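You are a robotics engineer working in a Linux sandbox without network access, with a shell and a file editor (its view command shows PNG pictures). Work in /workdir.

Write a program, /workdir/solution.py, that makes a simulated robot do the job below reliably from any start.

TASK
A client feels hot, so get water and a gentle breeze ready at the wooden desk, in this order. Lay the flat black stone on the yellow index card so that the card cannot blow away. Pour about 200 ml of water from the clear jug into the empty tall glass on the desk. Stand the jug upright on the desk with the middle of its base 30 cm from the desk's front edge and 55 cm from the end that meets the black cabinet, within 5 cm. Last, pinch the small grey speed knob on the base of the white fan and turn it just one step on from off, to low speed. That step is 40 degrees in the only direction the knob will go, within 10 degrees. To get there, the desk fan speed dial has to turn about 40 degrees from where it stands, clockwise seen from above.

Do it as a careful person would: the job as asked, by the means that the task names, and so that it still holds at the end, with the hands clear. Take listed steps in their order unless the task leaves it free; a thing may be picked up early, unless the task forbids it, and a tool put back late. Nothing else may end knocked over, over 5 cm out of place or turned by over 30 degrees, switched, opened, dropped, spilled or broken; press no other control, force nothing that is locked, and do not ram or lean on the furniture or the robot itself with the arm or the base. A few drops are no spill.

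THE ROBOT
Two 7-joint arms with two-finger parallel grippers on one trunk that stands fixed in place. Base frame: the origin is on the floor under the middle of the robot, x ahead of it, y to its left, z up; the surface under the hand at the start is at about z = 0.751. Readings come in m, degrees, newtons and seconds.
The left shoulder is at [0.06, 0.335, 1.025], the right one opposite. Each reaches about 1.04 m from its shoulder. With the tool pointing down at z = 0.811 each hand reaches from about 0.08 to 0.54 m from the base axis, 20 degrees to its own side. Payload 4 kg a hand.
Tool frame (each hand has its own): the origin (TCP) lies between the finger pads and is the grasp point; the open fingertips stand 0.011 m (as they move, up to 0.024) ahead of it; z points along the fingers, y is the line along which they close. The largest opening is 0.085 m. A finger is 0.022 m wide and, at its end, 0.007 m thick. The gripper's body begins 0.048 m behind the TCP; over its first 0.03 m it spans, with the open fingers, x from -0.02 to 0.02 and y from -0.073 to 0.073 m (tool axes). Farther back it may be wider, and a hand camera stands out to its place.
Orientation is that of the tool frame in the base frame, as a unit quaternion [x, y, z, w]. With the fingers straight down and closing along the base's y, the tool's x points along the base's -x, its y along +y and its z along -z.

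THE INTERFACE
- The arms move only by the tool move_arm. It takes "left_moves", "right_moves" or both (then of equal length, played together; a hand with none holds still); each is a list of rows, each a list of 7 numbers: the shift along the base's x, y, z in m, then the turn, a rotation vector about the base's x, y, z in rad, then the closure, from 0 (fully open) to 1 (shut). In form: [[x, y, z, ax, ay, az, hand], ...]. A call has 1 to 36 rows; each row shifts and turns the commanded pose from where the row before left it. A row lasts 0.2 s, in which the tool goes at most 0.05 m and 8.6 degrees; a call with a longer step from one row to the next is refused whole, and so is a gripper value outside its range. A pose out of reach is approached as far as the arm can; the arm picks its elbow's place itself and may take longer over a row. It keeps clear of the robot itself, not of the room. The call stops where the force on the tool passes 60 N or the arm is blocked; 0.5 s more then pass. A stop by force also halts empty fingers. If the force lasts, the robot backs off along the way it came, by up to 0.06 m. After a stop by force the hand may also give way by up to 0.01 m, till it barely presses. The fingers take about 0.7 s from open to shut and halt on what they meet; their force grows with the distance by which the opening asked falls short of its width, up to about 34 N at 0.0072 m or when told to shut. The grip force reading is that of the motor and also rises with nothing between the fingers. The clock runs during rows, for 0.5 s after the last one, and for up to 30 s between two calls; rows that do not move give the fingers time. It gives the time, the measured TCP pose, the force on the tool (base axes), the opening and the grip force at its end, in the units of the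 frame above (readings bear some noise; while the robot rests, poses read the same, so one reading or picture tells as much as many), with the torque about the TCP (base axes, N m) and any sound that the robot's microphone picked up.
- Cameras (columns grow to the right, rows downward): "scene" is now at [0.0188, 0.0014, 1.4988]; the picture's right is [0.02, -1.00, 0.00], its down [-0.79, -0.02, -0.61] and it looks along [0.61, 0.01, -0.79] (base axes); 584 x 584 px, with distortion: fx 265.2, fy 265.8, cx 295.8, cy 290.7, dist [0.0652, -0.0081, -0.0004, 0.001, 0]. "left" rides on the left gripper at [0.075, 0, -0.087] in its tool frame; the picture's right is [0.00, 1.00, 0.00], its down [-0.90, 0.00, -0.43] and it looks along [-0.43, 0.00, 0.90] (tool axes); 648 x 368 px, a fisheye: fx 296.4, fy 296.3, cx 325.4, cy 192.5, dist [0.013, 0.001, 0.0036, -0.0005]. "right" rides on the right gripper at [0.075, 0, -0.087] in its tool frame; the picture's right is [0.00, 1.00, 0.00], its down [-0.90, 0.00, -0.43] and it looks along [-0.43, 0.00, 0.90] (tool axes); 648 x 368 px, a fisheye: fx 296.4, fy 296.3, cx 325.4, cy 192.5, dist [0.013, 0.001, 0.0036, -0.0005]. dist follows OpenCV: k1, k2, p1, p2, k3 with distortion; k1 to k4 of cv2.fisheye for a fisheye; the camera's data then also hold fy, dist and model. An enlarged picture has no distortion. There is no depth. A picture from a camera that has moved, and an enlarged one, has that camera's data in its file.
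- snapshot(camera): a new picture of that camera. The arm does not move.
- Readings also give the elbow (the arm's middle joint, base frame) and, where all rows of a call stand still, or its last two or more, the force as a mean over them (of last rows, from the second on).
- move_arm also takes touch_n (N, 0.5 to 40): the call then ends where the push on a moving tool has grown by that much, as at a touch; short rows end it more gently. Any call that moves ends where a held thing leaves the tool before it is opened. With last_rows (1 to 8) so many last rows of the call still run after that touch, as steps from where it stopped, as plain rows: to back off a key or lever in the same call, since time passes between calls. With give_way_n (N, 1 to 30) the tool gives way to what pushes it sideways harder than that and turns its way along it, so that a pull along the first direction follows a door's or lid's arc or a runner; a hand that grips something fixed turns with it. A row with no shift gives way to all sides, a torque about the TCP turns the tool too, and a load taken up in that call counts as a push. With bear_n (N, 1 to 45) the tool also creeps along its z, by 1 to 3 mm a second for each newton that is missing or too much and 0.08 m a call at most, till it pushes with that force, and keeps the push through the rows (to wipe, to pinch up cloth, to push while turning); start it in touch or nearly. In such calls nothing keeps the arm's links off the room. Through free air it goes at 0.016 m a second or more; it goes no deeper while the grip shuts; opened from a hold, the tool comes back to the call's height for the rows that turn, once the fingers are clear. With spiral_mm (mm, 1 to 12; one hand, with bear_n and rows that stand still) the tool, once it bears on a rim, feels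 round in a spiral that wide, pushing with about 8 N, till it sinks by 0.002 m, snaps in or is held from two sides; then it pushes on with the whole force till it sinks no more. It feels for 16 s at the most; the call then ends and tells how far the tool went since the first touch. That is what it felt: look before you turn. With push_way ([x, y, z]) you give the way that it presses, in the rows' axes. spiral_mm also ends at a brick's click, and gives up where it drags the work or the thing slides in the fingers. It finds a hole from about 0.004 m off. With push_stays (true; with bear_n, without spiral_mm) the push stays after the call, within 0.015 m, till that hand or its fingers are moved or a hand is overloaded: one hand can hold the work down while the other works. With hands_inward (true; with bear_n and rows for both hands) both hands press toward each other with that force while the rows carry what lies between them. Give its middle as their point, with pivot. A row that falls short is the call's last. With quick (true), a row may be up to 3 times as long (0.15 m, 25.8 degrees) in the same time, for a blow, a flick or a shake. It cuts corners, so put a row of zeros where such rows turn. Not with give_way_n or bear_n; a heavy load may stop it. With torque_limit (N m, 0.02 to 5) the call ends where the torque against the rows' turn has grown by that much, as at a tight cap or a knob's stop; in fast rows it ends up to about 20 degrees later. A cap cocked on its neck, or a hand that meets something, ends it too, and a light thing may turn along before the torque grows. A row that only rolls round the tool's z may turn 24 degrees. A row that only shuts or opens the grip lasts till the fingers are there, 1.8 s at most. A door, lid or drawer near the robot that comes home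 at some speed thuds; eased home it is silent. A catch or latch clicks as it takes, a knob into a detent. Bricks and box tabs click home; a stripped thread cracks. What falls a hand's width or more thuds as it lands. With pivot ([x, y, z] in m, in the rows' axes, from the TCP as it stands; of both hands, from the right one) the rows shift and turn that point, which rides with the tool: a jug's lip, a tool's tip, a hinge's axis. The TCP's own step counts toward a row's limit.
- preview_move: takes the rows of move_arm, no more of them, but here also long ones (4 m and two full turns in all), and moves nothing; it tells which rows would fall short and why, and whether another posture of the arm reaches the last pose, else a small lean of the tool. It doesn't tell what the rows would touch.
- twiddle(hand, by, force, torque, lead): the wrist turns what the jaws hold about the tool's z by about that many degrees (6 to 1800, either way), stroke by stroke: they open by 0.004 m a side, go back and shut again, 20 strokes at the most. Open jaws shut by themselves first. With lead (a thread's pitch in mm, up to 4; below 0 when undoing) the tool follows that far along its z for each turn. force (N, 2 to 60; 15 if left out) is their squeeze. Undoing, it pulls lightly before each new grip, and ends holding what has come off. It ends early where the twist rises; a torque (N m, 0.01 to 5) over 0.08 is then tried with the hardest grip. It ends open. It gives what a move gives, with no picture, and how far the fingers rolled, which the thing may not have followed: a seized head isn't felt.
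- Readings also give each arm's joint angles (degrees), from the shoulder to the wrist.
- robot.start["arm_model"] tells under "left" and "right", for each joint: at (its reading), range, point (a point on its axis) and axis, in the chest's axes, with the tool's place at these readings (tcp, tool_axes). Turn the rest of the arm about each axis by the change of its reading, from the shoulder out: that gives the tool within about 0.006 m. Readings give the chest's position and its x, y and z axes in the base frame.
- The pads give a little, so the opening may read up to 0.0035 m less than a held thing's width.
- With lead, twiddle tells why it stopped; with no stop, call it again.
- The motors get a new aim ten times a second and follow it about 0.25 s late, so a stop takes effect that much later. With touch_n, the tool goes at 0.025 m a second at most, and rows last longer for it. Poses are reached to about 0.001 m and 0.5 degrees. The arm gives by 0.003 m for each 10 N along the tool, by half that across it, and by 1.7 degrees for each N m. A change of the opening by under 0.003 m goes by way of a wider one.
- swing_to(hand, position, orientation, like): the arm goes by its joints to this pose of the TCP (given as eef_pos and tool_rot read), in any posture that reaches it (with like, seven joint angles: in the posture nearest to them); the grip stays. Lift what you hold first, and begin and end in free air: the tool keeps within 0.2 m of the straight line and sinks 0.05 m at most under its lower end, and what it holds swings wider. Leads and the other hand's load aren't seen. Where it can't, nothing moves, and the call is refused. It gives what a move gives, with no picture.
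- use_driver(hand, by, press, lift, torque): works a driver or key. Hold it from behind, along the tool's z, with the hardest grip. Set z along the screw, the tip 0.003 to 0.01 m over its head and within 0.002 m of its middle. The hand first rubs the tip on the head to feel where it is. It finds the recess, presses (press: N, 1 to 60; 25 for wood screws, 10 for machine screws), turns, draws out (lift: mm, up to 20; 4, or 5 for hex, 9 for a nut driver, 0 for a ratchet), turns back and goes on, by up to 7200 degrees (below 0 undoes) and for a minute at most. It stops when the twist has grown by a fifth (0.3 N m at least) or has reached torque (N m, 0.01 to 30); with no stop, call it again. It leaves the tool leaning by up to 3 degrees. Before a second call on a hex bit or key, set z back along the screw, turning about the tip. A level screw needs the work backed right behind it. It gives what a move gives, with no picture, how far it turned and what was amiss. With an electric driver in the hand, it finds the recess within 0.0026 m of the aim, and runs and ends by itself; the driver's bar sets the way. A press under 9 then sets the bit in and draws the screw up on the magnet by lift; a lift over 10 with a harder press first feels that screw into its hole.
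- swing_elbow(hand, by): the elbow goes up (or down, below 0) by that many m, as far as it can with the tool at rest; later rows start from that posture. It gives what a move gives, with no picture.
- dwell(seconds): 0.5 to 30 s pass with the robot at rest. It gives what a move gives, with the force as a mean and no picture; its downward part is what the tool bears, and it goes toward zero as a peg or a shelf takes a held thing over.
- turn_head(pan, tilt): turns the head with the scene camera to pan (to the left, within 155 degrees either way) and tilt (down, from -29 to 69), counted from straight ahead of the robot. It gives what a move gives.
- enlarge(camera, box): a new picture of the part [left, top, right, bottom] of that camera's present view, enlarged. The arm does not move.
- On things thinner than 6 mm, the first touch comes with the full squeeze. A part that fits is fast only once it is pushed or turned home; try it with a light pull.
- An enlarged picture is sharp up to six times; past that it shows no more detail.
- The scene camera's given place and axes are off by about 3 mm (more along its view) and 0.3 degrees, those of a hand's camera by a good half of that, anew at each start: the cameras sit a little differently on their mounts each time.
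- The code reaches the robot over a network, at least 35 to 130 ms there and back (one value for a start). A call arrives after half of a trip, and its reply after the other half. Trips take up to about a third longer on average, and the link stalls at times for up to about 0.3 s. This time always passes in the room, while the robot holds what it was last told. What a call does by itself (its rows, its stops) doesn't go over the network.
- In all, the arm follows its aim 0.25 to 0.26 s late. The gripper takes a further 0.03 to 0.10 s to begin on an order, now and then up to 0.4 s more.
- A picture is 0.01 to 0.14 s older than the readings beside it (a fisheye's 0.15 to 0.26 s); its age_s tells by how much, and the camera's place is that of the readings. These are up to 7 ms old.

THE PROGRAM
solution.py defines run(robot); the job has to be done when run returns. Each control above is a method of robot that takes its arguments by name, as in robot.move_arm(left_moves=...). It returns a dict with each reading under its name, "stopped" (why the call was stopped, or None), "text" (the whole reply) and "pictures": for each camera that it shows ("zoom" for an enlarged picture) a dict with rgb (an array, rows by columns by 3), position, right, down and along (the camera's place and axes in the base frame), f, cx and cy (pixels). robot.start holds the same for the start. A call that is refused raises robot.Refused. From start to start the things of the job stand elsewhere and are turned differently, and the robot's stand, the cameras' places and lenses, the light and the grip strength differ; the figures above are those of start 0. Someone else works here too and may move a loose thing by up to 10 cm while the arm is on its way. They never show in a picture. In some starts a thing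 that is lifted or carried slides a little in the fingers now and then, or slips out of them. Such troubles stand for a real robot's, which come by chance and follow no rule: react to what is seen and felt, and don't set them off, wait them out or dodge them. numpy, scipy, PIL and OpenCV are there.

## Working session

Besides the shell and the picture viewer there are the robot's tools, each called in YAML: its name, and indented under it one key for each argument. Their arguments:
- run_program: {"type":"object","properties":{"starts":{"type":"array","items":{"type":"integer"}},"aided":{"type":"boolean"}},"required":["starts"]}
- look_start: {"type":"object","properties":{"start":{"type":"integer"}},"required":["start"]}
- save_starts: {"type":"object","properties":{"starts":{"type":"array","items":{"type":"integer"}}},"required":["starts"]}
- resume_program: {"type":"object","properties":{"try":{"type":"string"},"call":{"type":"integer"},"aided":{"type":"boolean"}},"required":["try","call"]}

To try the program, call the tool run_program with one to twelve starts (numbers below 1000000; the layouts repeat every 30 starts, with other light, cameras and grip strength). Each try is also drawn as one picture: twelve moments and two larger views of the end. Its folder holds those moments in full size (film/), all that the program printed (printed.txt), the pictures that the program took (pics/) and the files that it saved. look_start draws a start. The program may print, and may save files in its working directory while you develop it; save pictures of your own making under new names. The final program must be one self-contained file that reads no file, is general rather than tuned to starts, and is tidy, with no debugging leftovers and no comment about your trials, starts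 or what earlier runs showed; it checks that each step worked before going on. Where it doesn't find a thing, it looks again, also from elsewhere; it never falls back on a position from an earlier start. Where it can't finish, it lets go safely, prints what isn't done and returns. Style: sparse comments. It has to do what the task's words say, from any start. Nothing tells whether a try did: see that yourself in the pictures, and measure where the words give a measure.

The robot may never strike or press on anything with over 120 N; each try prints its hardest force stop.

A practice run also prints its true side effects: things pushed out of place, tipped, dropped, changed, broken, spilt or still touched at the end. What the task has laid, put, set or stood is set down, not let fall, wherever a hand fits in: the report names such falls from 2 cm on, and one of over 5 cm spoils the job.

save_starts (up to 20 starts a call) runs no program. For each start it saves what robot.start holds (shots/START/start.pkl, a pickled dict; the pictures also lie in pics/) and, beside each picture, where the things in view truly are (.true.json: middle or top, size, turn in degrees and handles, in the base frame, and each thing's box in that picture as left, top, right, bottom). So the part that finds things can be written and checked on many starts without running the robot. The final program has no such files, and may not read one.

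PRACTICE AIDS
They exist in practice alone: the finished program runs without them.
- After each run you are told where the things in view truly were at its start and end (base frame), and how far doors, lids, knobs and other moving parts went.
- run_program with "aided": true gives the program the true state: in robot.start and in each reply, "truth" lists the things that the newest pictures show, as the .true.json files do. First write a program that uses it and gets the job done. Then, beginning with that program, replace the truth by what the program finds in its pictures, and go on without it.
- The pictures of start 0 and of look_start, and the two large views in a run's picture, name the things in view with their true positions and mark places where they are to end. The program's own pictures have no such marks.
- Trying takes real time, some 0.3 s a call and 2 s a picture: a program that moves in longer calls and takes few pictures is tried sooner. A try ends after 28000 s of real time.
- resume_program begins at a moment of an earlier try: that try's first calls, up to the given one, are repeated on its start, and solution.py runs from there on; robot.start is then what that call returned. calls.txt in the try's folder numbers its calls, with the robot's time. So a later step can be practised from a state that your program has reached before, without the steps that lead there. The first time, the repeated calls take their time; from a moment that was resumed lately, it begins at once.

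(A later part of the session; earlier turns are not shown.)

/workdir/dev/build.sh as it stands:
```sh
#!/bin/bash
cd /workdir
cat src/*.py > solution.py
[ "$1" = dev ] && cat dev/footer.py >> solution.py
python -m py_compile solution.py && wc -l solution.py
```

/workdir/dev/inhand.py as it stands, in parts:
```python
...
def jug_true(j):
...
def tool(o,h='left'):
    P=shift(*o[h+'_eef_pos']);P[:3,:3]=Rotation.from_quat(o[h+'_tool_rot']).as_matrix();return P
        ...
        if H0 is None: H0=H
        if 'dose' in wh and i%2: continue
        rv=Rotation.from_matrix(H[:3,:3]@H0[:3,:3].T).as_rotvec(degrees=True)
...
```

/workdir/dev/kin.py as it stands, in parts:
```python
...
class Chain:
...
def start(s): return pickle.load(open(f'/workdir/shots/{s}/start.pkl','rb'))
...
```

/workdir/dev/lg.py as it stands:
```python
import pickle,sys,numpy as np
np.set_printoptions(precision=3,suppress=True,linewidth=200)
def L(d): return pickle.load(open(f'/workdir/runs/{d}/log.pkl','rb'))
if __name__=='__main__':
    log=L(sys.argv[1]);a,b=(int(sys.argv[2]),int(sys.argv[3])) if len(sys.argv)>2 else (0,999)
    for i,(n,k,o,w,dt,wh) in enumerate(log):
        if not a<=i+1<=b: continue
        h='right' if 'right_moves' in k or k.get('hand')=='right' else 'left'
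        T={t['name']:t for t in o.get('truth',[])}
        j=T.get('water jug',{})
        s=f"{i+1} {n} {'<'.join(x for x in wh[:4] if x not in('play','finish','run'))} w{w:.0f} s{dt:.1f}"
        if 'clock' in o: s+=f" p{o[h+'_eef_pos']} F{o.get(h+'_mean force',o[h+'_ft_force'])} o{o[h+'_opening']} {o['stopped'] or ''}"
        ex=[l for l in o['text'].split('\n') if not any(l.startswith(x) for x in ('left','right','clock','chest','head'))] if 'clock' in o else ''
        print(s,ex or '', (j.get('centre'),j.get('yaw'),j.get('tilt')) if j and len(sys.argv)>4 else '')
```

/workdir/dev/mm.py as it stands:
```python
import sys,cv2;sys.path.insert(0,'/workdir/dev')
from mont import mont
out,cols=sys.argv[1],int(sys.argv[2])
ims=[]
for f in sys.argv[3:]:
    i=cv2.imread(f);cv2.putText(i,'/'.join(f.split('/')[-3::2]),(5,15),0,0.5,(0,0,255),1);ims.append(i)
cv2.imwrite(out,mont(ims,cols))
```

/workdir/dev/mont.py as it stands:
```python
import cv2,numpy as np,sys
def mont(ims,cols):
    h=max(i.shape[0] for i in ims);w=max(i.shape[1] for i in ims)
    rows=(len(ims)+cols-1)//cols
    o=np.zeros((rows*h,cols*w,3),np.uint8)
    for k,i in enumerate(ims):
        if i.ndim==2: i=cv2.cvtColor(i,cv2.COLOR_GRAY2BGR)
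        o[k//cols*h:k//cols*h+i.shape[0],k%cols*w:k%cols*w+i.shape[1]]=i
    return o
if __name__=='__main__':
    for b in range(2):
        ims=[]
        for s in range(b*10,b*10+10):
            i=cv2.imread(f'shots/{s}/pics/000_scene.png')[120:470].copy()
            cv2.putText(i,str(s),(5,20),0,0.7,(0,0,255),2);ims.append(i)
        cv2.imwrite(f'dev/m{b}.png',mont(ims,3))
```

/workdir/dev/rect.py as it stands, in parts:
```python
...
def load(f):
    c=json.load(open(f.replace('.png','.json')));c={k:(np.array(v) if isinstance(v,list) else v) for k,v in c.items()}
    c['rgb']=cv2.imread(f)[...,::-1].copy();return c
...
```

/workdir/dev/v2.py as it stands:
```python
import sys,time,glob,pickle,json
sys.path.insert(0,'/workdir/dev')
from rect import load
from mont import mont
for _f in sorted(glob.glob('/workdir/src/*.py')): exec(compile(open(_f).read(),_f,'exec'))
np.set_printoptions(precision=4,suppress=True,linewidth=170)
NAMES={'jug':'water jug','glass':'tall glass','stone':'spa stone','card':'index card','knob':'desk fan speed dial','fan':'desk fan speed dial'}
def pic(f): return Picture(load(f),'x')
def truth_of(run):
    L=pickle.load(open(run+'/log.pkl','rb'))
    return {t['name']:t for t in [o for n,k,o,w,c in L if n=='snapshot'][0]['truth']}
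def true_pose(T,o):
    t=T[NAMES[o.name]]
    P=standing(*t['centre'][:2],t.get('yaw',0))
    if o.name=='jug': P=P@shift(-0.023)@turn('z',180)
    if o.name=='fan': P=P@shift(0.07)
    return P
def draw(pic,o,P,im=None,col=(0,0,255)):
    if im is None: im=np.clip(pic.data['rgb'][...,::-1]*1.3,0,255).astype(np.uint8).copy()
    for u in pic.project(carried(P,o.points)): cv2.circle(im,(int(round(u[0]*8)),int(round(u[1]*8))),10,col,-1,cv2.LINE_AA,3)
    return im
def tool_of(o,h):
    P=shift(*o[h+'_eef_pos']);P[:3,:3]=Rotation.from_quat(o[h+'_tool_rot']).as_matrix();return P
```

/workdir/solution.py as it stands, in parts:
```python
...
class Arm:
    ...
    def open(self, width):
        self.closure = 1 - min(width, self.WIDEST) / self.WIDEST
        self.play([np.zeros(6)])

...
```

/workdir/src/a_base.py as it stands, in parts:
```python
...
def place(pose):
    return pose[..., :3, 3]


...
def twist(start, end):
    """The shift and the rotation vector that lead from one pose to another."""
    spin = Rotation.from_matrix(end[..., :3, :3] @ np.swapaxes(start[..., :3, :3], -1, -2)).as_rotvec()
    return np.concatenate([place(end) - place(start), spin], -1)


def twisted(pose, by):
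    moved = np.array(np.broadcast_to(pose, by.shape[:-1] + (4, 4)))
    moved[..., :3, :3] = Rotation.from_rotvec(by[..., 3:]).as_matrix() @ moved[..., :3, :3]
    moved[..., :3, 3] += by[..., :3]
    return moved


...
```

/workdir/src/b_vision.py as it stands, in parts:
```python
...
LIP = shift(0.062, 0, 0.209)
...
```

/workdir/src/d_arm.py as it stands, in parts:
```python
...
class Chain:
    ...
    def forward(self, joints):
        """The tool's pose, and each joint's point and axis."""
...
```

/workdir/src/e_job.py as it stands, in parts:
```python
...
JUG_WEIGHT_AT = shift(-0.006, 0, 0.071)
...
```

View /workdir/runs/021_start135856/film.png

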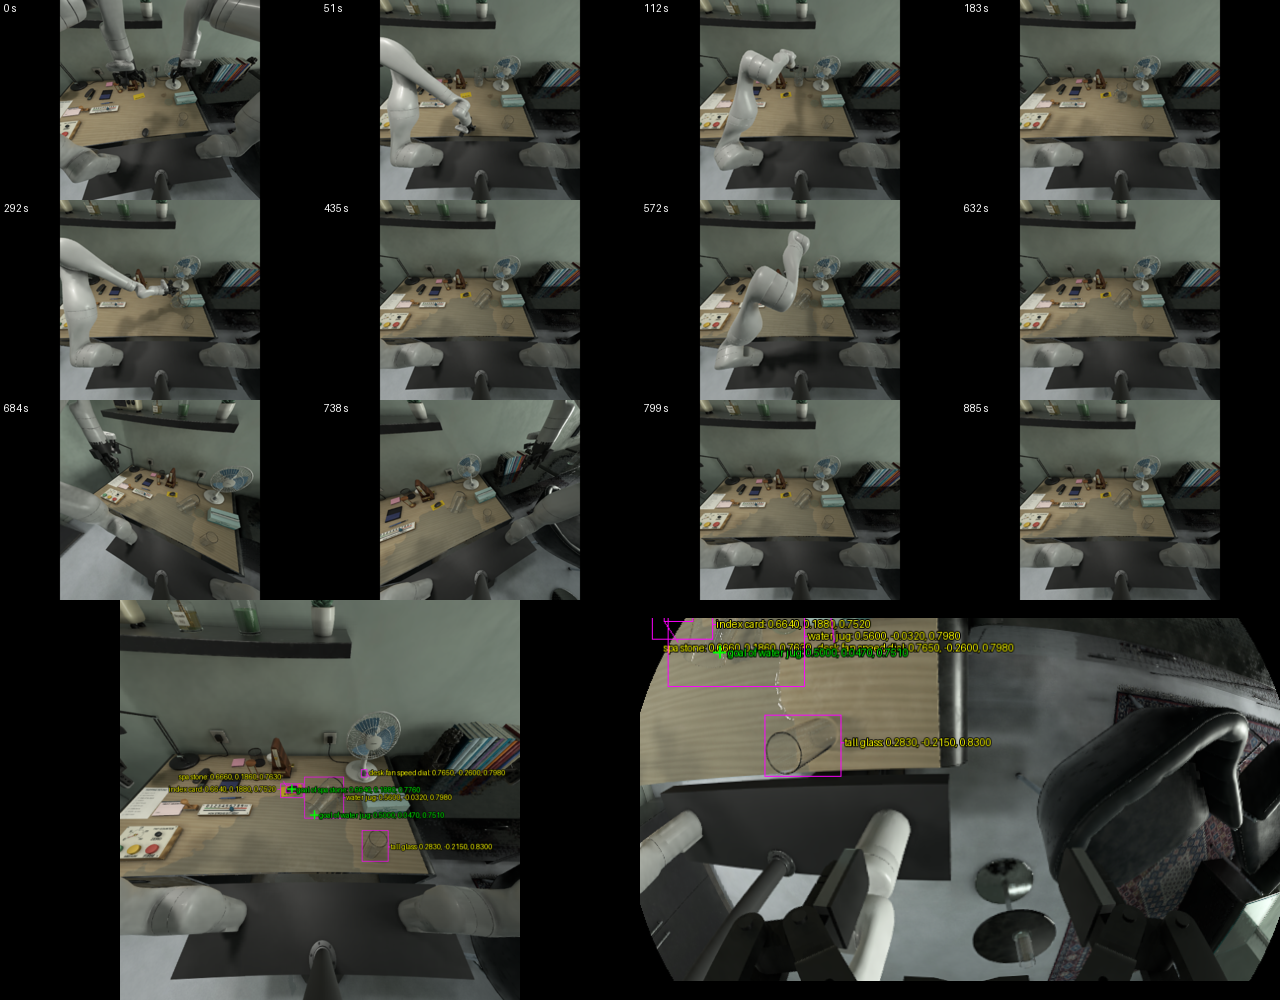

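```bash
cd /workdir/dev; sed -i "s/if 'dose' in wh and i%2: continue/pass/" inhand.py; python inhand.py 021_start135856 | cut -c1-170; python lg.py 021_start135856 174 203 | cut -c1-190
```

```text
021_start135856
  75 pinch      o10.7 tool-rot [0. 0. 0.] tcp in jug [ 12.  43. 199.] lean fwd/side [ 0. -0.] foot -0 F3.5 T [-0.06 -0.26 -0.26] g21.8
  76 take       o8.9 tool-rot [2. 2. 0.] tcp in jug [ 11.  43. 200.] lean fwd/side [-1.  1.] foot -0 F-8.8 T [-0.25 -0.4  -0.12] g22.2
  77 take       o9.2 tool-rot [ 9. 10.  2.] tcp in jug [ 14.  47. 202.] lean fwd/side [-12.   6.] foot 9 F-15.6 T [ 0.31 -0.24  0.33] g21.7
  78 take       o9.6 tool-rot [10.  9.  3.] tcp in jug [ 15.  47. 202.] lean fwd/side [-11.   5.] foot 25 F-15.2 T [ 0.38 -0.36  0.35] g22.0
  79 pinch      o9.6 tool-rot [10.  9.  3.] tcp in jug [ 15.  47. 202.] lean fwd/side [-11.   5.] foot 25 F-16.4 T [ 0.33 -0.24  0.32] g22.0
  80 feels_true o9.6 tool-rot [ 9. 10.  3.] tcp in jug [ 15.  45. 202.] lean fwd/side [-12.   3.] foot 39 F-15.8 T [ 0.37 -0.24  0.33] g21.4
  81 carry      o9.6 tool-rot [14.  9.  4.] tcp in jug [ 15.  49. 209.] lean fwd/side [-12.   7.] foot 30 F-14.5 T [ 0.3  -0.26  0.3 ] g21.3
  82 pinch      o9.6 tool-rot [14. 10.  4.] tcp in jug [ 15.  48. 209.] lean fwd/side [-12.   7.] foot 30 F-14.6 T [ 0.31 -0.35  0.32] g21.7
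  83 set_down   o9.6 tool-rot [14. 10.  3.] tcp in jug [ 15.  48. 209.] lean fwd/side [-12.   7.] foot 30 F-16.0 T [ 0.3  -0.31  0.29] g21.8
  84 set_down   o9.6 tool-rot [14. 10.  3.] tcp in jug [ 15.  48. 210.] lean fwd/side [-12.   6.] foot -2 F-11.7 T [ 0.28 -0.21  0.25] g21.9
  85 set_down   o9.6 tool-rot [14. 11.  3.] tcp in jug [ 15.  48. 209.] lean fwd/side [0. 2.] foot -0 F-4.1 T [ 0.24 -0.09  0.26] g21.9
  86 let_go     o9.6 tool-rot [14. 11.  3.] tcp in jug [ 15.  48. 209.] lean fwd/side [0. 2.] foot -0 F-3.2 T [ 0.28 -0.09  0.26] g21.3
  87 let_go     o9.0 tool-rot [13. 11.  3.] tcp in jug [ 15.  47. 211.] lean fwd/side [0. 1.] foot -0 F-2.9 T [ 0.2  -0.04  0.26] g21.6
  88 let_go     o9.0 tool-rot [12. 12.  1.] tcp in jug [ 16.  44. 212.] lean fwd/side [ 0. -1.] foot -0 F-1.9 T [0.19 0.03 0.29] g22.0
  89 let_go     o9.0 tool-rot [12. 12.  1.] tcp in jug [ 15.  45. 211.] lean fwd/side [ 0. -1.] foot -0 F-3.3 T [0.23 0.07 0.25] g21.5
  90 let_go     o9.0 tool-rot [13. 11.  2.] tcp in jug [ 16.  47. 210.] lean fwd/side [ 0. -0.] foot 1 F0.1 T [0.18 0.08 0.27] g22.0
  91 let_go     o9.0 tool-rot [13. 11.  2.] tcp in jug [ 16.  48. 210.] lean fwd/side [ 0. -0.] foot -0 F-1.6 T [0.22 0.21 0.28] g22.0
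  92 let_go     o9.0 tool-rot [13. 11.  2.] tcp in jug [ 15.  48. 210.] lean fwd/side [ 0. -0.] foot -0 F-1.2 T [0.24 0.14 0.23] g22.2
  93 let_go     o9.0 tool-rot [13. 11.  2.] tcp in jug [ 15.  48. 210.] lean fwd/side [ 0. -0.] foot -0 F2.9 T [0.33 0.03 0.21] g22.2
  94 let_go     o9.0 tool-rot [13. 11.  2.] tcp in jug [ 15.  48. 210.] lean fwd/side [ 0. -0.] foot -0 F2.4 T [0.38 0.04 0.26] g21.8
  95 let_go     o9.0 tool-rot [13. 11.  2.] tcp in jug [ 15.  48. 210.] lean fwd/side [ 0. -0.] foot -0 F3.0 T [0.34 0.11 0.24] g22.6
  96 let_go     o9.0 tool-rot [13. 11.  2.] tcp in jug [ 15.  48. 210.] lean fwd/side [ 0. -0.] foot -0 F2.2 T [0.27 0.16 0.31] g21.5
  97 let_go     o9.0 tool-rot [13. 11.  2.] tcp in jug [ 15.  48. 210.] lean fwd/side [ 0. -0.] foot -0 F-0.1 T [0.33 0.22 0.28] g22.3
  98 let_go     o9.0 tool-rot [13. 11.  2.] tcp in jug [ 15.  48. 210.] lean fwd/side [ 0. -0.] foot -0 F-0.7 T [0.3  0.13 0.23] g21.6
 118 pinch      o5.7 tool-rot [0. 0. 0.] tcp in jug [-15. -43. 190.] lean fwd/side [0. 0.] foot -0 F0.2 T [ 0.23 -0.01  0.14] g20.9
 119 take       o5.3 tool-rot [-1.  0. -2.] tcp in jug [-14. -44. 190.] lean fwd/side [ 0. -2.] foot -0 F-12.8 T [-0.23  0.02 -0.11] g20.4
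 120 take       o5.3 tool-rot [-1.  0. -2.] tcp in jug [-15. -43. 191.] lean fwd/side [ 1. -2.] foot -0 F-13.1 T [-0.38 -0.02 -0.11] g20.9
 121 take       o6.6 tool-rot [-3. -1. -6.] tcp in jug [-16. -44. 191.] lean fwd/side [ 1. -2.] foot 41 F-15.2 T [-0.59  0.12 -0.09] g21.4
 122 pinch      o6.6 tool-rot [-3. -1. -6.] tcp in jug [-15. -44. 191.] lean fwd/side [ 1. -2.] foot 41 F-14.7 T [-0.6   0.11 -0.13] g22.2
 123 carry      o6.6 tool-rot [-4.  0. -6.] tcp in jug [-14. -45. 190.] lean fwd/side [ 0. -3.] foot 45 F-15.1 T [-0.56  0.11 -0.08] g21.9
 124 pinch      o6.6 tool-rot [-4.  0. -6.] tcp in jug [-14. -45. 190.] lean fwd/side [ 0. -3.] foot 45 F-14.8 T [-0.59  0.14 -0.08] g21.8
 125 set_down   o6.6 tool-rot [-4. -0. -6.] tcp in jug [-15. -45. 190.] lean fwd/side [ 1. -3.] foot 46 F-15.6 T [-0.63  0.11 -0.08] g21.9
 126 set_down   o6.2 tool-rot [-3.  0. -6.] tcp in jug [-14. -44. 191.] lean fwd/side [ 0. -2.] foot -0 F-11.4 T [-0.47  0.11 -0.09] g21.9
 127 set_down   o6.2 tool-rot [-5.  0. -6.] tcp in jug [-15. -47. 189.] lean fwd/side [-2. -1.] foot -0 F-4.6 T [-0.47  0.   -0.04] g21.6
 128 let_go     o6.2 tool-rot [-5.  0. -6.] tcp in jug [-16. -47. 189.] lean fwd/side [-2. -1.] foot -0 F-3.6 T [-0.44  0.09 -0.08] g22.2
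 129 let_go     o6.2 tool-rot [-4. -0. -5.] tcp in jug [-15. -44. 191.] lean fwd/side [-2.  1.] foot -0 F-0.2 T [-0.47  0.02 -0.07] g22.4
 130 let_go     o6.2 tool-rot [-5.  1. -6.] tcp in jug [-14. -47. 189.] lean fwd/side [-2. -1.] foot -0 F0.5 T [-0.52 -0.14 -0.09] g21.7
 131 let_go     o6.2 tool-rot [-5.  1. -6.] tcp in jug [-15. -47. 189.] lean fwd/side [-2. -1.] foot -0 F0.2 T [-0.46 -0.2  -0.05] g22.1
 152 pinch      o16.4 tool-rot [0. 0. 0.] tcp in jug [-100.  -16.  130.] lean fwd/side [0. 0.] foot -0 F-0.2 T [-0.1   0.02 -0.36] g22.0
 153 take       o16.0 tool-rot [ 2. -0.  1.] tcp in jug [-100.  -16.  131.] lean fwd/side [ 2. -1.] foot -1 F-8.0 T [-0.06 -0.09 -0.22] g22.0
 154 take       o16.0 tool-rot [ 2. -0.  1.] tcp in jug [-100.  -16.  131.] lean fwd/side [ 2. -1.] foot -1 F-6.4 T [-0.08 -0.05 -0.28] g21.7
 155 take       o22.8 tool-rot [ 6. -0. 12.] tcp in jug [-102.  -16.  141.] lean fwd/side [25. -3.] foot 34 F-15.4 T [ 0.29 -0.11  0.87] g21.9
 156 pinch      o22.8 tool-rot [ 6. -0. 12.] tcp in jug [-103.  -16.  141.] lean fwd/side [25. -3.] foot 34 F-15.1 T [ 0.28 -0.08  0.86] g21.5
 157 fill       o22.8 tool-rot [ 6. -2. 13.] tcp in jug [-102.  -17.  141.] lean fwd/side [27. -5.] foot 46 F-13.9 T [ 0.27 -0.08  0.79] g21.9
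 158 fill       o22.8 tool-rot [ 6.  0. 13.] tcp in jug [-103.  -16.  141.] lean fwd/side [27. -3.] foot 47 F-16.0 T [ 0.24 -0.07  0.79] g22.1
 160 fill       o15.7 tool-rot [ 2.  4. -4.] tcp in jug [-103.  -17.  145.] lean fwd/side [45. -0.] foot 72 F-15.3 T [-0.03 -0.17  0.36] g22.4
 161 fill       o15.3 tool-rot [ 1.  6. -8.] tcp in jug [-102.  -17.  146.] lean fwd/side [50. -1.] foot 63 F-14.3 T [-0.11 -0.11  0.11] g22.3
 164 tilt_by    o15.3 tool-rot [ 2.  5. -8.] tcp in jug [-102.  -17.  146.] lean fwd/side [52. -2.] foot 44 F-14.5 T [-0.05 -0.13  0.15] g21.6
 167 tilt_by    o15.3 tool-rot [ 2.  4. -8.] tcp in jug [-103.  -17.  146.] lean fwd/side [55. -2.] foot 52 F-15.9 T [-0.12 -0.11  0.03] g21.6
 170 tilt_by    o14.6 tool-rot [  1.   5. -10.] tcp in jug [-102.  -18.  148.] lean fwd/side [55. -2.] foot 59 F-14.2 T [-0.19 -0.12  0.06] g22.1
 173 tilt_by    o14.6 tool-rot [  1.   4. -10.] tcp in jug [-102.  -18.  148.] lean fwd/side [57. -3.] foot 55 F-15.5 T [-0.19 -0.09 -0.01] g21.7
 176 tilt_by    o14.6 tool-rot [  1.   4. -10.] tcp in jug [-102.  -19.  147.] lean fwd/side [59. -4.] foot 60 F-15.4 T [-0.22 -0.07 -0.09] g22.1
 179 tilt_by    o14.6 tool-rot [  0.   5. -10.] tcp in jug [-102.  -19.  147.] lean fwd/side [61. -3.] foot 64 F-12.1 T [-0.2  -0.1  -0.36] g22.1
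 180 holds      o14.6 tool-rot [  0.   7. -10.] tcp in jug [-102.  -18.  148.] lean fwd/side [61. -2.] foot 64 F-11.4 T [-0.23 -0.18 -0.37] g21.7
 181 fill       o14.6 tool-rot [  0.   7. -10.] tcp in jug [-102.  -17.  148.] lean fwd/side [56. -0.] foot 72 F-14.8 T [-0.21 -0.15  0.01] g22.2
 182 fill       o14.6 tool-rot [ 1.  5. -9.] tcp in jug [-102.  -18.  147.] lean fwd/side [49.  1.] foot 78 F-15.1 T [-0.19 -0.2   0.26] g21.7
 183 fill       o19.1 tool-rot [1. 2. 6.] tcp in jug [-101.  -19.  144.] lean fwd/side [28. -1.] foot 62 F-15.5 T [ 0.22 -0.21  0.76] g21.8
 184 holds      o19.1 tool-rot [1. 2. 6.] tcp in jug [-101.  -20.  145.] lean fwd/side [28. -1.] foot 62 F-15.6 T [ 0.25 -0.19  0.81] g21.8
 185 carry      o25.0 tool-rot [ 0.  6. 19.] tcp in jug [-100.  -19.  143.] lean fwd/side [15.  2.] foot 36 F-15.7 T [0.46 0.   1.03] g21.4
 186 pinch      o25.0 tool-rot [ 2.  3. 18.] tcp in jug [-101.  -20.  142.] lean fwd/side [15. -1.] foot 35 F-15.0 T [ 0.46 -0.03  1.05] g21.7
 188 carry      o27.2 tool-rot [ 1.  5. 23.] tcp in jug [-100.  -19.  142.] lean fwd/side [9. 4.] foot 45 F-15.3 T [ 0.5  -0.05  1.19] g22.1
 189 pinch      o27.2 tool-rot [ 1.  5. 23.] tcp in jug [-100.  -19.  142.] lean fwd/side [9. 4.] foot 45 F-15.8 T [ 0.51 -0.04  1.19] g22.2
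 191 carry      o0.0 tool-rot [-32.   5. 138.] tcp in jug [ -91. -121.   23.] lean fwd/side [ 48. -42.] foot 6 F-0.6 T [-0.02  0.03  0.02] g17.5
 192 holds      o0.0 tool-rot [  46.   74. -147.] tcp in jug [168. -85.  27.] lean fwd/side [-25. -65.] foot 6 F-0.4 T [ 0.01 -0.    0.01] g17.4
 193 let_go     o0.0 tool-rot [  46.   75. -147.] tcp in jug [167. -86.  27.] lean fwd/side [-25. -65.] foot 6 F0.0 T [-0.01  0.01  0.02] g16.9
174 dwell weigh<dose<fill<pour w10 s4.6 p[0.4254, -0.1522, 1.0216] F[0.02, -0.08, -15.21] o0.0146   
175 enlarge enlarged<close_up<watch_spout<dose w2 s0.0  
176 move_arm go<tilt_by<dose w9 s1.9 p[0.4219, -0.1547, 1.0247] F[0.9, 0.8, -15.4] o0.0146   
177 dwell weigh<dose<fill<pour w11 s4.6 p[0.4221, -0.1545, 1.0245] F[0.06, 0.07, -15.03] o0.0146   
178 enlarge enlarged<close_up<watch_spout<dose w2 s0.0  
179 move_arm go<tilt_by<dose w13 s2.3 p[0.4214, -0.1537, 1.0273] F[2.6, 0.1, -12.1] o0.0146 stopped in row 4 (left hand): the arm was blocked; the commanded pose is now the measured one ['st
180 move_arm open<holds<fill w5 s0.8 p[0.4209, -0.1532, 1.0272] F[2.01, -0.04, -11.46] o0.0146  ['stops so far: 1'] 
181 move_arm go<fill<pour w11 s1.8 p[0.4372, -0.1464, 1.0384] F[-1.0, 0.7, -14.8] o0.0146  ['stops so far: 1'] 
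182 move_arm go<fill<pour w5 s2.0 p[0.4655, -0.1353, 1.0457] F[0.0, 0.6, -15.1] o0.0146  ['stops so far: 1'] 
183 move_arm go<fill<pour w14 s5.8 p[0.5174, -0.119, 1.0159] F[-1.1, 0.4, -15.5] o0.0191  ['stops so far: 1'] 
184 move_arm open<holds<pour w2 s0.8 p[0.5178, -0.1188, 1.016] F[0.1, -0.21, -15.2] o0.0191  ['stops so far: 1'] 
185 move_arm go<carry<put_jug w10 s4.9 p[0.6813, 0.0724, 0.9651] F[-0.9, 0.3, -15.7] o0.025  ['stops so far: 1'] 
186 move_arm open<pinch<check_hold w3 s1.6 p[0.6819, 0.0716, 0.9643] F[0.2, -0.04, -15.02] o0.025  ['stops so far: 1'] 
187 enlarge enlarged<close_up<looks_true<put_jug w2 s0.0  
188 move_arm go<carry<put_jug w8 s3.3 p[0.6978, 0.0373, 0.9607] F[0.0, 0.3, -15.3] o0.0272  ['stops so far: 1'] 
189 move_arm open<pinch<check_hold w2 s1.0 p[0.6977, 0.0373, 0.9609] F[-0.32, -0.09, -15.41] o0.0272  ['stops so far: 1'] 
190 enlarge enlarged<close_up<looks_true<put_jug w2 s0.0  
191 move_arm go<carry<put_jug w16 s2.3 p[0.6934, 0.0384, 0.9622] F[-0.3, 0.2, -0.6] o0.0 stopped in row 5 (left hand): the held thing left the tool; the commanded pose is now the measured on
192 move_arm open<holds<clear w60 s1.6 p[0.6944, 0.0403, 0.9608] F[0.05, -0.17, 0.12] o0.0  ['stops so far: 1'] 
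193 move_arm give_way<let_go<clear w23 s1.4 p[0.6939, 0.0398, 0.961] F[0.06, 0.15, 0.31] o0.0  ['stops so far: 1'] 
194 move_arm open<let_go<clear w12 s1.1 p[0.6939, 0.0398, 0.9609] F[0.08, 0.19, 0.1] o0.0359  ['stops so far: 1'] 
195 move_arm give_way<let_go<clear w13 s1.4 p[0.6939, 0.0398, 0.9609] F[-0.22, -0.01, 0.2] o0.0359  ['stops so far: 1'] 
196 move_arm go<let_go<clear w9 s1.0 p[0.6901, 0.0485, 0.9642] F[0.1, 0.3, -0.6] o0.0359  ['stops so far: 1'] 
197 move_arm give_way<let_go<clear w11 s1.4 p[0.6901, 0.0486, 0.9643] F[-0.01, 0.05, -0.15] o0.0359  ['stops so far: 1'] 
198 move_arm go<let_go<clear w10 s1.2 p[0.683, 0.0652, 0.9726] F[-0.5, -1.0, -0.3] o0.0359  ['stops so far: 1'] 
199 move_arm give_way<let_go<clear w11 s1.4 p[0.6828, 0.0649, 0.9722] F[0.08, 0.07, 0.05] o0.0359  ['stops so far: 1'] 
200 move_arm go<let_go<clear w12 s1.8 p[0.6726, 0.0905, 0.9837] F[0.8, 0.1, -1.0] o0.0359  ['stops so far: 1'] 
201 move_arm give_way<let_go<clear w5 s1.4 p[0.6725, 0.0904, 0.9836] F[-0.05, -0.13, 0.32] o0.0359  ['stops so far: 1'] 
202 move_arm go<let_go<clear w4 s1.5 p[0.658, 0.1266, 0.999] F[0.4, 0.3, 0.8] o0.0359  ['stops so far: 1'] 
203 move_arm go<park<clear w3 s1.5 p[0.6211, 0.1205, 1.0793] F[-0.2, -0.2, -0.1] o0.0359  ['stops so far: 1'] 
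```

```bash
cd /workdir/dev; cat > ret.py <<'E'
from inhand import *
import os
for d in sorted(os.listdir('/workdir/runs')):
    if d[:3] not in sys.argv[1:] or not os.path.exists(f'/workdir/runs/{d}/log.pkl'): continue
    log=L(d);s='';g=0;lift=''
    for i,(n,k,o,w,dt,wh) in enumerate(log):
        if n!='move_arm' or 'left_moves' not in k: continue
        j={t['name']:t for t in o.get('truth',[])}.get('water jug')
        if j is None: continue
        if 'check_hold' in wh and 'move_jug' not in wh and 'lay_stone' not in wh and o['left_opening']>0.011:
            J,c=jug_true(j);T=tool(o);g=o['left_gripper_force']
            s+=f" {'L' if 'take' in wh else ''}o{o['left_opening']*1000:.0f}/{np.degrees(np.arcsin(-J[2,0])):.0f}°/T{(T[:3,:3].T@o['left_ft_torque'])[2]:.2f}"
    print(d,f'g{g:.0f}',s)
E
python ret.py 015 021 014 | sort -k2,2 ; python - <<'E'
from inhand import *
log=L('021_start135856')
for i in (159,160,163,166,169,172,175,178,179,180):
    n,k,o,w,dt,wh=log[i]
    r=np.array(k['left_moves']);j={t['name']:t for t in o['truth']}['water jug'];J,c=jug_true(j)
    p=log[i-1][2] if 'clock' in log[i-1][2] else log[i-2][2]
    print(i+1,'cmd',(r[:,:3].sum(0)*1000).round(1),np.degrees(r[:,3:6].sum(0)).round(1),'did',(twist(tool(p),tool(o))*[1000,1000,1000,57.3,57.3,57.3]).round(1),'q',o['left_joint angles'],'elb',o['left_elbow'],'lip',(place(J@LIP)).round(3))
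print(log[178][2]['text'][:400])
E
```

```text
021_start340152 g16  Lo26/31°/T0.72 o28/15°/T0.94 o31/9°/T1.06 o34/5°/T1.15
021_start604782 g20  Lo24/27°/T0.84 o25/6°/T1.14 o28/6°/T1.13 o29/3°/T1.25
014_start57317 g21  Lo24/31°/T0.78 o22/9°/T0.57
015_start57317 g21  Lo24/31°/T0.74 o24/12°/T1.02 o24/-0°/T1.22
021_start135856 g22  Lo23/25°/T0.86 o25/15°/T1.05 o27/9°/T1.19
015_start733950 g23  Lo22/27°/T0.86 o22/10°/T1.09 o23/1°/T1.23
014_start705193 g24  Lo22/27°/T0.83 o23/10°/T1.10 o24/2°/T1.28
015_start514663 g24  Lo23/29°/T0.83 o23/12°/T1.02 o24/2°/T1.22
015_start43329 g25  Lo22/27°/T0.88 o24/12°/T1.06 o25/3°/T1.19 o26/0°/T1.20
015_start536440 g26  Lo21/25°/T0.88 o22/8°/T1.09 o23/3°/T1.14
015_start924848 g26  Lo23/28°/T0.83 o24/13°/T1.04 o24/1°/T1.21
014_start102259 g27  Lo19/25°/T0.91 o22/6°/T1.12 o22/1°/T1.24
014_start222882 g28  Lo21/25°/T0.87 o22/8°/T1.12 o23/2°/T1.22
014_start748905 g28  Lo24/30°/T0.78 o23/10°/T1.09 o23/3°/T1.20
021_start286665 g29  Lo22/23°/T0.93 o23/3°/T1.14 o24/0°/T1.20
015_start628235 g30  Lo20/24°/T0.91 o20/3°/T1.15 o20/2°/T1.18
014_start308686 g31  Lo20/25°/T0.89 o21/4°/T1.13 o23/5°/T1.15 o24/2°/T1.19
014_start502503 g32  Lo19/22°/T0.98 o20/2°/T1.17
014_start915754 g32  Lo19/23°/T0.96 o20/2°/T1.21
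015_start1188 g33  Lo18/22°/T0.96 o19/0°/T1.17
015_start953913 g33  Lo19/22°/T0.92 o20/2°/T1.18 o20/1°/T1.25
014_start485077 g34  Lo19/22°/T0.97 o19/0°/T1.19
014_start731261 g34  Lo18/22°/T0.96 o19/-1°/T1.20
014_start489936 g35  Lo18/22°/T0.99 o19/-1°/T1.19
015_start158717 g35  Lo18/22°/T0.99 o18/-2°/T1.18
015_start286502 g35  Lo19/22°/T0.91 o19/0°/T1.17
014_start922501 g40  Lo18/21°/T1.02 o17/-2°/T1.21
015_start72704 g41  Lo17/21°/T0.99 o17/-5°/T1.29 o18/-1°/T1.21
160 cmd [-40.9 -14.8  41.1] [ 12.3 -33.8  -0. ] did [-40.1 -15.   42.2  12.8 -33.   -0.5] q [27.4, 28.8, -19.4, 124.2, 12.7, -44.6, 44.8] elb [0.2395, 0.2418, 1.3946] lip [ 0.325 -0.206  0.967]
161 cmd [-21.4  -7.8   5.5] [ 3.1 -8.5 -0. ] did [-25.2  -5.3  -7.7   5.   -7.5  -0.5] q [35.7, 28.3, -15.4, 127.5, 4.1, -48.8, 56.7] elb [0.2257, 0.2195, 1.3974] lip [ 0.306 -0.205  0.946]
164 cmd [ -9.1  -2.3 -18.4] [ 1.7 -2.1  2.1] did [-11.   -2.1 -24.8   2.5  -1.1   1.6] q [40.7, 30.7, -13.9, 129.1, -2.8, -53.2, 61.6] elb [0.2256, 0.1962, 1.3888] lip [ 0.3   -0.212  0.92 ]
167 cmd [-7.5  2.9  1.3] [ 1.4 -2.1  0.4] did [-9.2  3.3 -0.3  1.4 -1.7  0.3] q [43.2, 30.1, -13.0, 130.5, -5.9, -56.0, 64.5] elb [0.2172, 0.1918, 1.3877] lip [ 0.3   -0.213  0.92 ]
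170 cmd [-4.7  0.6  7.1] [ 0.8 -2.4  0.8] did [-4.8  0.   5.2  1.1 -2.1  0.7] q [45.8, 29.3, -12.2, 130.9, -9.5, -56.9, 67.7] elb [0.2045, 0.1888, 1.389] lip [ 0.298 -0.212  0.926]
173 cmd [-3.   0.7  4.4] [ 0.1 -2.6  0.7] did [-5.2  1.5 -3.9  1.  -1.4  0.4] q [47.7, 29.9, -11.5, 132.0, -11.5, -59.0, 69.9] elb [0.205, 0.1808, 1.3905] lip [ 0.296 -0.209  0.916]
176 cmd [-1.2 -0.9 11.6] [-0.7 -2.9  0.8] did [-3.5 -2.5  3.1  0.6 -1.6  0.5] q [50.0, 30.0, -10.9, 131.9, -14.3, -60.3, 72.2] elb [0.199, 0.171, 1.3896] lip [ 0.297 -0.213  0.915]
179 cmd [-1.5  0.7 11.8] [-0.9 -3.   0.5] did [-0.7  0.8  2.8  0.1 -1.8  0. ] q [50.6, 30.5, -10.6, 132.4, -14.6, -62.5, 73.4] elb [0.1999, 0.1666, 1.3862] lip [ 0.298 -0.21   0.914]
180 cmd [0. 0. 0.] [0. 0. 0.] did [-0.5  0.5 -0.1 -0.1  0.1 -0.1] q [50.6, 30.4, -10.6, 132.5, -14.6, -62.5, 73.3] elb [0.2, 0.1695, 1.3878] lip [ 0.297 -0.206  0.914]
181 cmd [22.5  7.4 39.2] [-6.7  0.8  1.1] did [16.3  6.8 11.2 -2.7  3.9  0.4] q [46.2, 28.1, -11.1, 131.3, -10.1, -57.6, 67.7] elb [0.1974, 0.1914, 1.3967] lip [ 0.307 -0.206  0.937]
clock: 366.7
left_eef_pos: [0.4214, -0.1537, 1.0273]
left_tool_rot: [-0.438, 0.64, -0.625, 0.088]
left_ft_force: [2.6, 0.1, -12.1]
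left_ft_torque: [-0.07, 0.41, 0.07]
left_opening: 0.0146
left_gripper_force: 22.1
left_joint angles: [50.6, 30.5, -10.6, 132.4, -14.6, -62.5, 73.4]
left_elbow: [0.1999, 0.1666, 1.3862]
right_eef_pos: [0.3005, -0.4903, 1.2099]
right_tool_rot: [1.0, -0.001, 0.0, -0.001]
```

```bash
cd /workdir/dev; python - <<'E'
from inhand import *
st=pickle.load(open('/workdir/shots/16/start.pkl','rb'));print(st['arm_model']['left']['range'])
log=L('021_start135856')
for i in (159,160,172,175): print(i+1,log[i][2]['text'].split('\n')[-3:])
print(len(log[175][1]['left_moves']))
import json
open('/workdir/solution.py','w').write(f'''
def run(robot):
    print(robot.preview_move(left_moves={log[160][1]['left_moves']+log[163][1]['left_moves']+log[166][1]['left_moves']+log[169][1]['left_moves']+log[172][1]['left_moves']+log[175][1]['left_moves']})['text'])
''')
print(sum(len(log[i][1]['left_moves']) for i in (160,163,166,169,172,175)))
E
sed -n 158,162p ../runs/021_start135856/calls.txt
```

```text
[[-175.0, 175.0], [-126.0, 126.0], [-175.0, 175.0], [2.0, 145.0], [-175.0, 175.0], [-117.0, 117.0], [-175.0, 175.0]]
160 ['chest position: [0.0002, -0.0002, 1.0247]', 'chest axes: [[1.0, 0.0, -0.0002], [0.0, 1.0, 0.0001], [0.0002, -0.0001, 1.0]]', 'head pan, tilt: [0.0, 52.0]']
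161 ['chest position: [0.0002, -0.0002, 1.0247]', 'chest axes: [[1.0, 0.0, -0.0002], [0.0, 1.0, 0.0001], [0.0002, -0.0001, 1.0]]', 'head pan, tilt: [0.0, 52.0]']
173 ['chest position: [0.0002, -0.0001, 1.0247]', 'chest axes: [[1.0, 0.0, -0.0003], [0.0, 1.0, 0.0], [0.0003, 0.0, 1.0]]', 'head pan, tilt: [0.0, 52.0]']
176 ['chest position: [0.0002, -0.0002, 1.0247]', 'chest axes: [[1.0, 0.0, -0.0002], [0.0, 1.0, 0.0001], [0.0002, -0.0001, 1.0]]', 'head pan, tilt: [0.0, 52.0]']
4
24
158 293.8 s move_arm
159 293.9 s enlarge
160 300.0 s move_arm
161 302.0 s move_arm
162 302.1 s enlarge
```

resume_program:
  try: "021_start135856"
  call: 160
  aided: true

```text
start 135856: the program ran to its end; ended at 300 s after 1 calls; force stops 0; side effects: jug tipped; jug is still touched; picture: runs/022_start135856/film.png
truly, at the start (base frame, m): spa stone middle [0.238, 0.107, 0.761], turned -5.0 degrees; index card middle [0.664, 0.188, 0.752], turned 105.0 degrees; water jug middle [0.839, 0.033, 0.856], turned -172.0 degrees; tall glass middle [0.283, -0.215, 0.83], turned -94.0 degrees; desk top [0.72, 0.297, 0.751], turned -90.0 degrees; desk fan speed dial middle [0.765, -0.26, 0.798], turned to 0.0 degrees (shut 0.0, open 120.0); desk fan vanes middle [0.793, -0.26, 1.016], turned to 0.0 degrees (shut 0.0, open 180.0); tissue middle [0.56, -0.335, 0.805]; glass coaster middle [0.54, -0.15, 0.755], turned -90.0 degrees; open tissue box middle [0.555, -0.335, 0.786], turned -87.0 degrees
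truly, at the end (base frame, m): spa stone middle [0.666, 0.186, 0.763], turned 119.0 degrees; index card middle [0.664, 0.188, 0.752], turned 105.0 degrees; water jug middle [0.454, -0.17, 0.954], turned 15.0 degrees; tall glass middle [0.283, -0.215, 0.83], turned -94.0 degrees; desk top [0.72, 0.297, 0.751], turned -90.0 degrees; desk fan speed dial middle [0.765, -0.26, 0.798], turned to 0.0 degrees (shut 0.0, open 120.0); glass coaster middle [0.54, -0.15, 0.755], turned -90.0 degrees; tissue middle [0.56, -0.335, 0.805]; open tissue box middle [0.555, -0.335, 0.786], turned -87.0 degrees; desk fan vanes middle [0.793, -0.26, 1.016], turned to 0.0 degrees (shut 0.0, open 180.0); desk fan middle [0.835, -0.26, 0.95], turned -90.0 degrees
truly, parts that move: desk fan speed dial turns from 0 (shut) to 120 (open) degrees: 0 at the start, 0 to 0 on the way, 0 at the end; desk fan vanes turns from 0 (shut) to 180 (open) degrees: 0 at the start, 0 to 0 on the way, 0 at the end; metronome catch slides from 0 (shut) to 28 (open) mm: 28 at the start, 28 to 28 on the way, 28 at the end; metronome rod turns from -34 (shut) to 34 (open) degrees: -0 at the start, -0 to -0 on the way, -0 at the end; metronome weight slides from -30 (shut) to 28 (open) mm: -0 at the start, -0 to -0 on the way, -0 at the end; winding key turns from 0 (shut) to 360 (open) degrees: 0 at the start, 0 to 0 on the way, 0 at the end; rating slider slides from 0 (shut) to 200 (open) mm: 140 at the start, 140 to 140 on the way, 140 at the end; dial turns from 0 (shut) to 355 (open) degrees: 0 at the start, 0 to 0 on the way, 0 at the end
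every row is in reach
```

```bash
cd /workdir; bash dev/build.sh; python dev/mm.py dev/a.png 3 $(ls runs/021_start135856/pics/*zoom.png | awk -F/ '{n=substr($4,1,3)+0; if(n>=160&&n<=186)print}' | tail -6); ls runs/021_start135856/pics | grep png | tr '\n' ' ' | cut -c1-1500
```

```text
1194 solution.py
000_left.png 000_right.png 000_scene.png 008_scene.png 009_zoom.png 010_zoom.png 011_zoom.png 012_zoom.png 013_zoom.png 014_zoom.png 015_zoom.png 016_zoom.png 017_zoom.png 018_zoom.png 019_zoom.png 020_zoom.png 022_zoom.png 023_zoom.png 024_zoom.png 025_zoom.png 026_zoom.png 027_zoom.png 028_zoom.png 029_zoom.png 030_zoom.png 031_zoom.png 032_zoom.png 033_zoom.png 034_zoom.png 035_zoom.png 036_zoom.png 037_zoom.png 043_left.png 057_left.png 078_zoom.png 079_zoom.png 080_zoom.png 081_zoom.png 087_left.png 133_zoom.png 134_zoom.png 139_left.png 171_zoom.png 172_zoom.png 177_left.png 190_zoom.png 193_zoom.png 198_zoom.png 201_zoom.png 205_zoom.png 208_zoom.png 211_zoom.png 221_zoom.png 224_zoom.png 241_zoom.png 242_zoom.png 243_zoom.png 244_zoom.png 245_zoom.png 246_zoom.png 248_scene.png 249_zoom.png 250_zoom.png 251_zoom.png 252_zoom.png 253_zoom.png 255_scene.png 256_zoom.png 257_zoom.png 258_zoom.png 259_zoom.png 260_zoom.png 262_left.png 263_zoom.png 264_zoom.png 265_zoom.png 266_zoom.png 270_scene.png 271_zoom.png 276_left.png 279_zoom.png 280_zoom.png 281_zoom.png 282_zoom.png 283_zoom.png 284_zoom.png 286_scene.png 287_zoom.png 288_zoom.png 289_zoom.png 290_zoom.png 291_zoom.png 293_scene.png 294_zoom.png 295_zoom.png 296_zoom.png 297_zoom.png 298_zoom.png 300_left.png 301_zoom.png 302_zoom.png 303_zoom.png 304_zoom.png 308_scene.png 309_zoom.png 314_left.png 317_zoom.png 318_zoom.png 319_zoom.png 320_zoom.png 321_zoom.png 322_zoom.png 324_scene.png 325_zoom.png 326_zoom
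```

```bash
cd /workdir/dev; cat > wr.py <<'E'
from inhand import *
import os
C=Chain(pickle.load(open('/workdir/shots/16/start.pkl','rb')),'left')
rows=[]
for d in sorted(os.listdir('/workdir/runs')):
    if d[:3] not in sys.argv[1:] or not os.path.exists(f'/workdir/runs/{d}/log.pkl'): continue
    log=L(d);aim=None
    for i,(n,k,o,w,dt,wh) in enumerate(log):
        if 'clock' not in o: continue
        T=tool(o)
        if n=='swing_to' and k['hand']=='left' or aim is None: aim=T;continue
        if n=='move_arm' and 'left_moves' in k:
            for r in k['left_moves']: aim=twisted(aim,np.array(r[:6]))
            if o['stopped'] or 'bear_n' in k: aim=T;continue
            j={t['name']:t for t in o['truth']}.get('water jug')
            if j is None or k['left_moves'][-1][6]!=1 or o['left_opening']>0.04 or o['left_ft_force'][2]>-11: continue
            J,c=jug_true(j);q=np.radians([o['left_joint angles']]);t,p,a=C.forward(q);p,a=p[0],a[0]
            W=15.2 if o['left_ft_force'][2]<-14.2 and 'put_jug' not in wh or 'move_jug' in wh and o['left_ft_force'][2]<-14.2 else 13.3
            com=place(J@JUG_WEIGHT_AT)
            if 'fill' in wh:
                tq=np.array(o['left_ft_torque']);com=place(T)+(tq[1]/W,-tq[0]/W,0)
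            m=10.4*(place(T)-p[5])+W*(com-p[5]);tau=np.cross(m,[0,0,1])
            e=twist(T,aim)
            rows.append((d,i+1,[x for x in wh if x in('take','carry','fill','dose','set_down','feels_true')][0] if any(x in wh for x in('take','carry','fill','dose','set_down','feels_true')) else '',abs(tau@a[4]),abs(tau@a[5]),norm(e[:3])*1000,np.degrees(e[3:]@a[4]),np.degrees(e[3:]@a[5]),'move_jug' in wh))
pickle.dump(rows,open('wr.pkl','wb'))
R=np.array([r[3:8] for r in rows])
for name,c,ec in (('q5',0,3),('q6',1,4)):
    for lo in np.arange(5,9.5,0.25):
        s=(R[:,c]>=lo)&(R[:,c]<lo+0.25)
        if s.any(): print(name,lo,s.sum(),'lag deg med/90/max',np.percentile(abs(R[s,ec]),[50,90,100]).round(1),'mm',np.percentile(R[s,2],[50,90,100]).round(0))
seen=set()
for r in sorted(rows,key=lambda r:-r[5]):
    if r[0] not in seen and r[5]>9: seen.add(r[0]);print(r[:3],np.round(r[3:8],1),r[8])
E
python wr.py 011 012 013 014 015 021
```

```text
q5 5.0 61 lag deg med/90/max [0.2 0.4 0.6] mm [1. 2. 3.]
q5 5.25 63 lag deg med/90/max [0.2 0.5 0.6] mm [1. 2. 3.]
q5 5.5 67 lag deg med/90/max [0.2 0.5 0.7] mm [1. 2. 5.]
q5 5.75 58 lag deg med/90/max [0.2 0.5 0.7] mm [1. 2. 3.]
q5 6.0 40 lag deg med/90/max [0.3 0.5 0.8] mm [1. 2. 3.]
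q5 6.25 43 lag deg med/90/max [0.2 0.4 0.5] mm [1. 2. 5.]
q5 6.5 23 lag deg med/90/max [0.2 0.4 0.7] mm [1. 2. 5.]
q5 6.75 23 lag deg med/90/max [0.2 0.4 0.4] mm [1. 1. 2.]
q5 7.0 4 lag deg med/90/max [0.2 0.4 0.5] mm [1. 2. 2.]
q5 7.25 8 lag deg med/90/max [0.3 0.3 0.4] mm [1. 2. 3.]
q6 5.0 95 lag deg med/90/max [0.2 0.4 1.1] mm [ 1.  2. 35.]
q6 5.25 88 lag deg med/90/max [0.2 0.4 0.6] mm [1. 2. 5.]
q6 5.5 128 lag deg med/90/max [0.2 0.5 0.8] mm [1. 2. 4.]
q6 5.75 125 lag deg med/90/max [0.2 0.4 0.7] mm [1. 2. 5.]
q6 6.0 83 lag deg med/90/max [0.2 0.4 0.6] mm [1. 3. 9.]
q6 6.25 62 lag deg med/90/max [0.2 0.4 0.7] mm [1. 2. 4.]
q6 6.5 65 lag deg med/90/max [0.1 0.4 0.5] mm [2. 3. 7.]
q6 6.75 69 lag deg med/90/max [0.2 0.3 0.6] mm [1. 2. 5.]
q6 7.0 95 lag deg med/90/max [0.1 0.4 1.9] mm [2. 2. 7.]
q6 7.25 60 lag deg med/90/max [0.1 0.4 0.7] mm [1. 2. 5.]
q6 7.5 71 lag deg med/90/max [0.2 0.5 3.1] mm [ 1.  3. 14.]
q6 7.75 16 lag deg med/90/max [0.9 5.  5.1] mm [ 3. 23. 29.]
q6 8.0 1 lag deg med/90/max [2.6 2.6 2.6] mm [10. 10. 10.]
('012_start31', 62, 'take') [ 0.9  5.2 35.1  0.9 -0.9] True
('021_start135856', 181, 'fill') [ 1.1  7.9 28.9 -0.3 -5.1] False
('012_start48', 139, 'dose') [ 0.5  7.9 21.2 -0.2 -4.9] False
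('015_start1188', 63, 'take') [ 2.6  4.9 20.5 -0.5 -0.2] True
('012_start62', 86, 'take') [ 3.   2.6 17.9 -1.  -1.5] True
('015_start628235', 60, 'take') [ 2.9  2.1 14.  -0.2 -1.2] True
('011_start48', 147, 'fill') [ 0.7  7.7 11.9  0.2 -1.7] False
```

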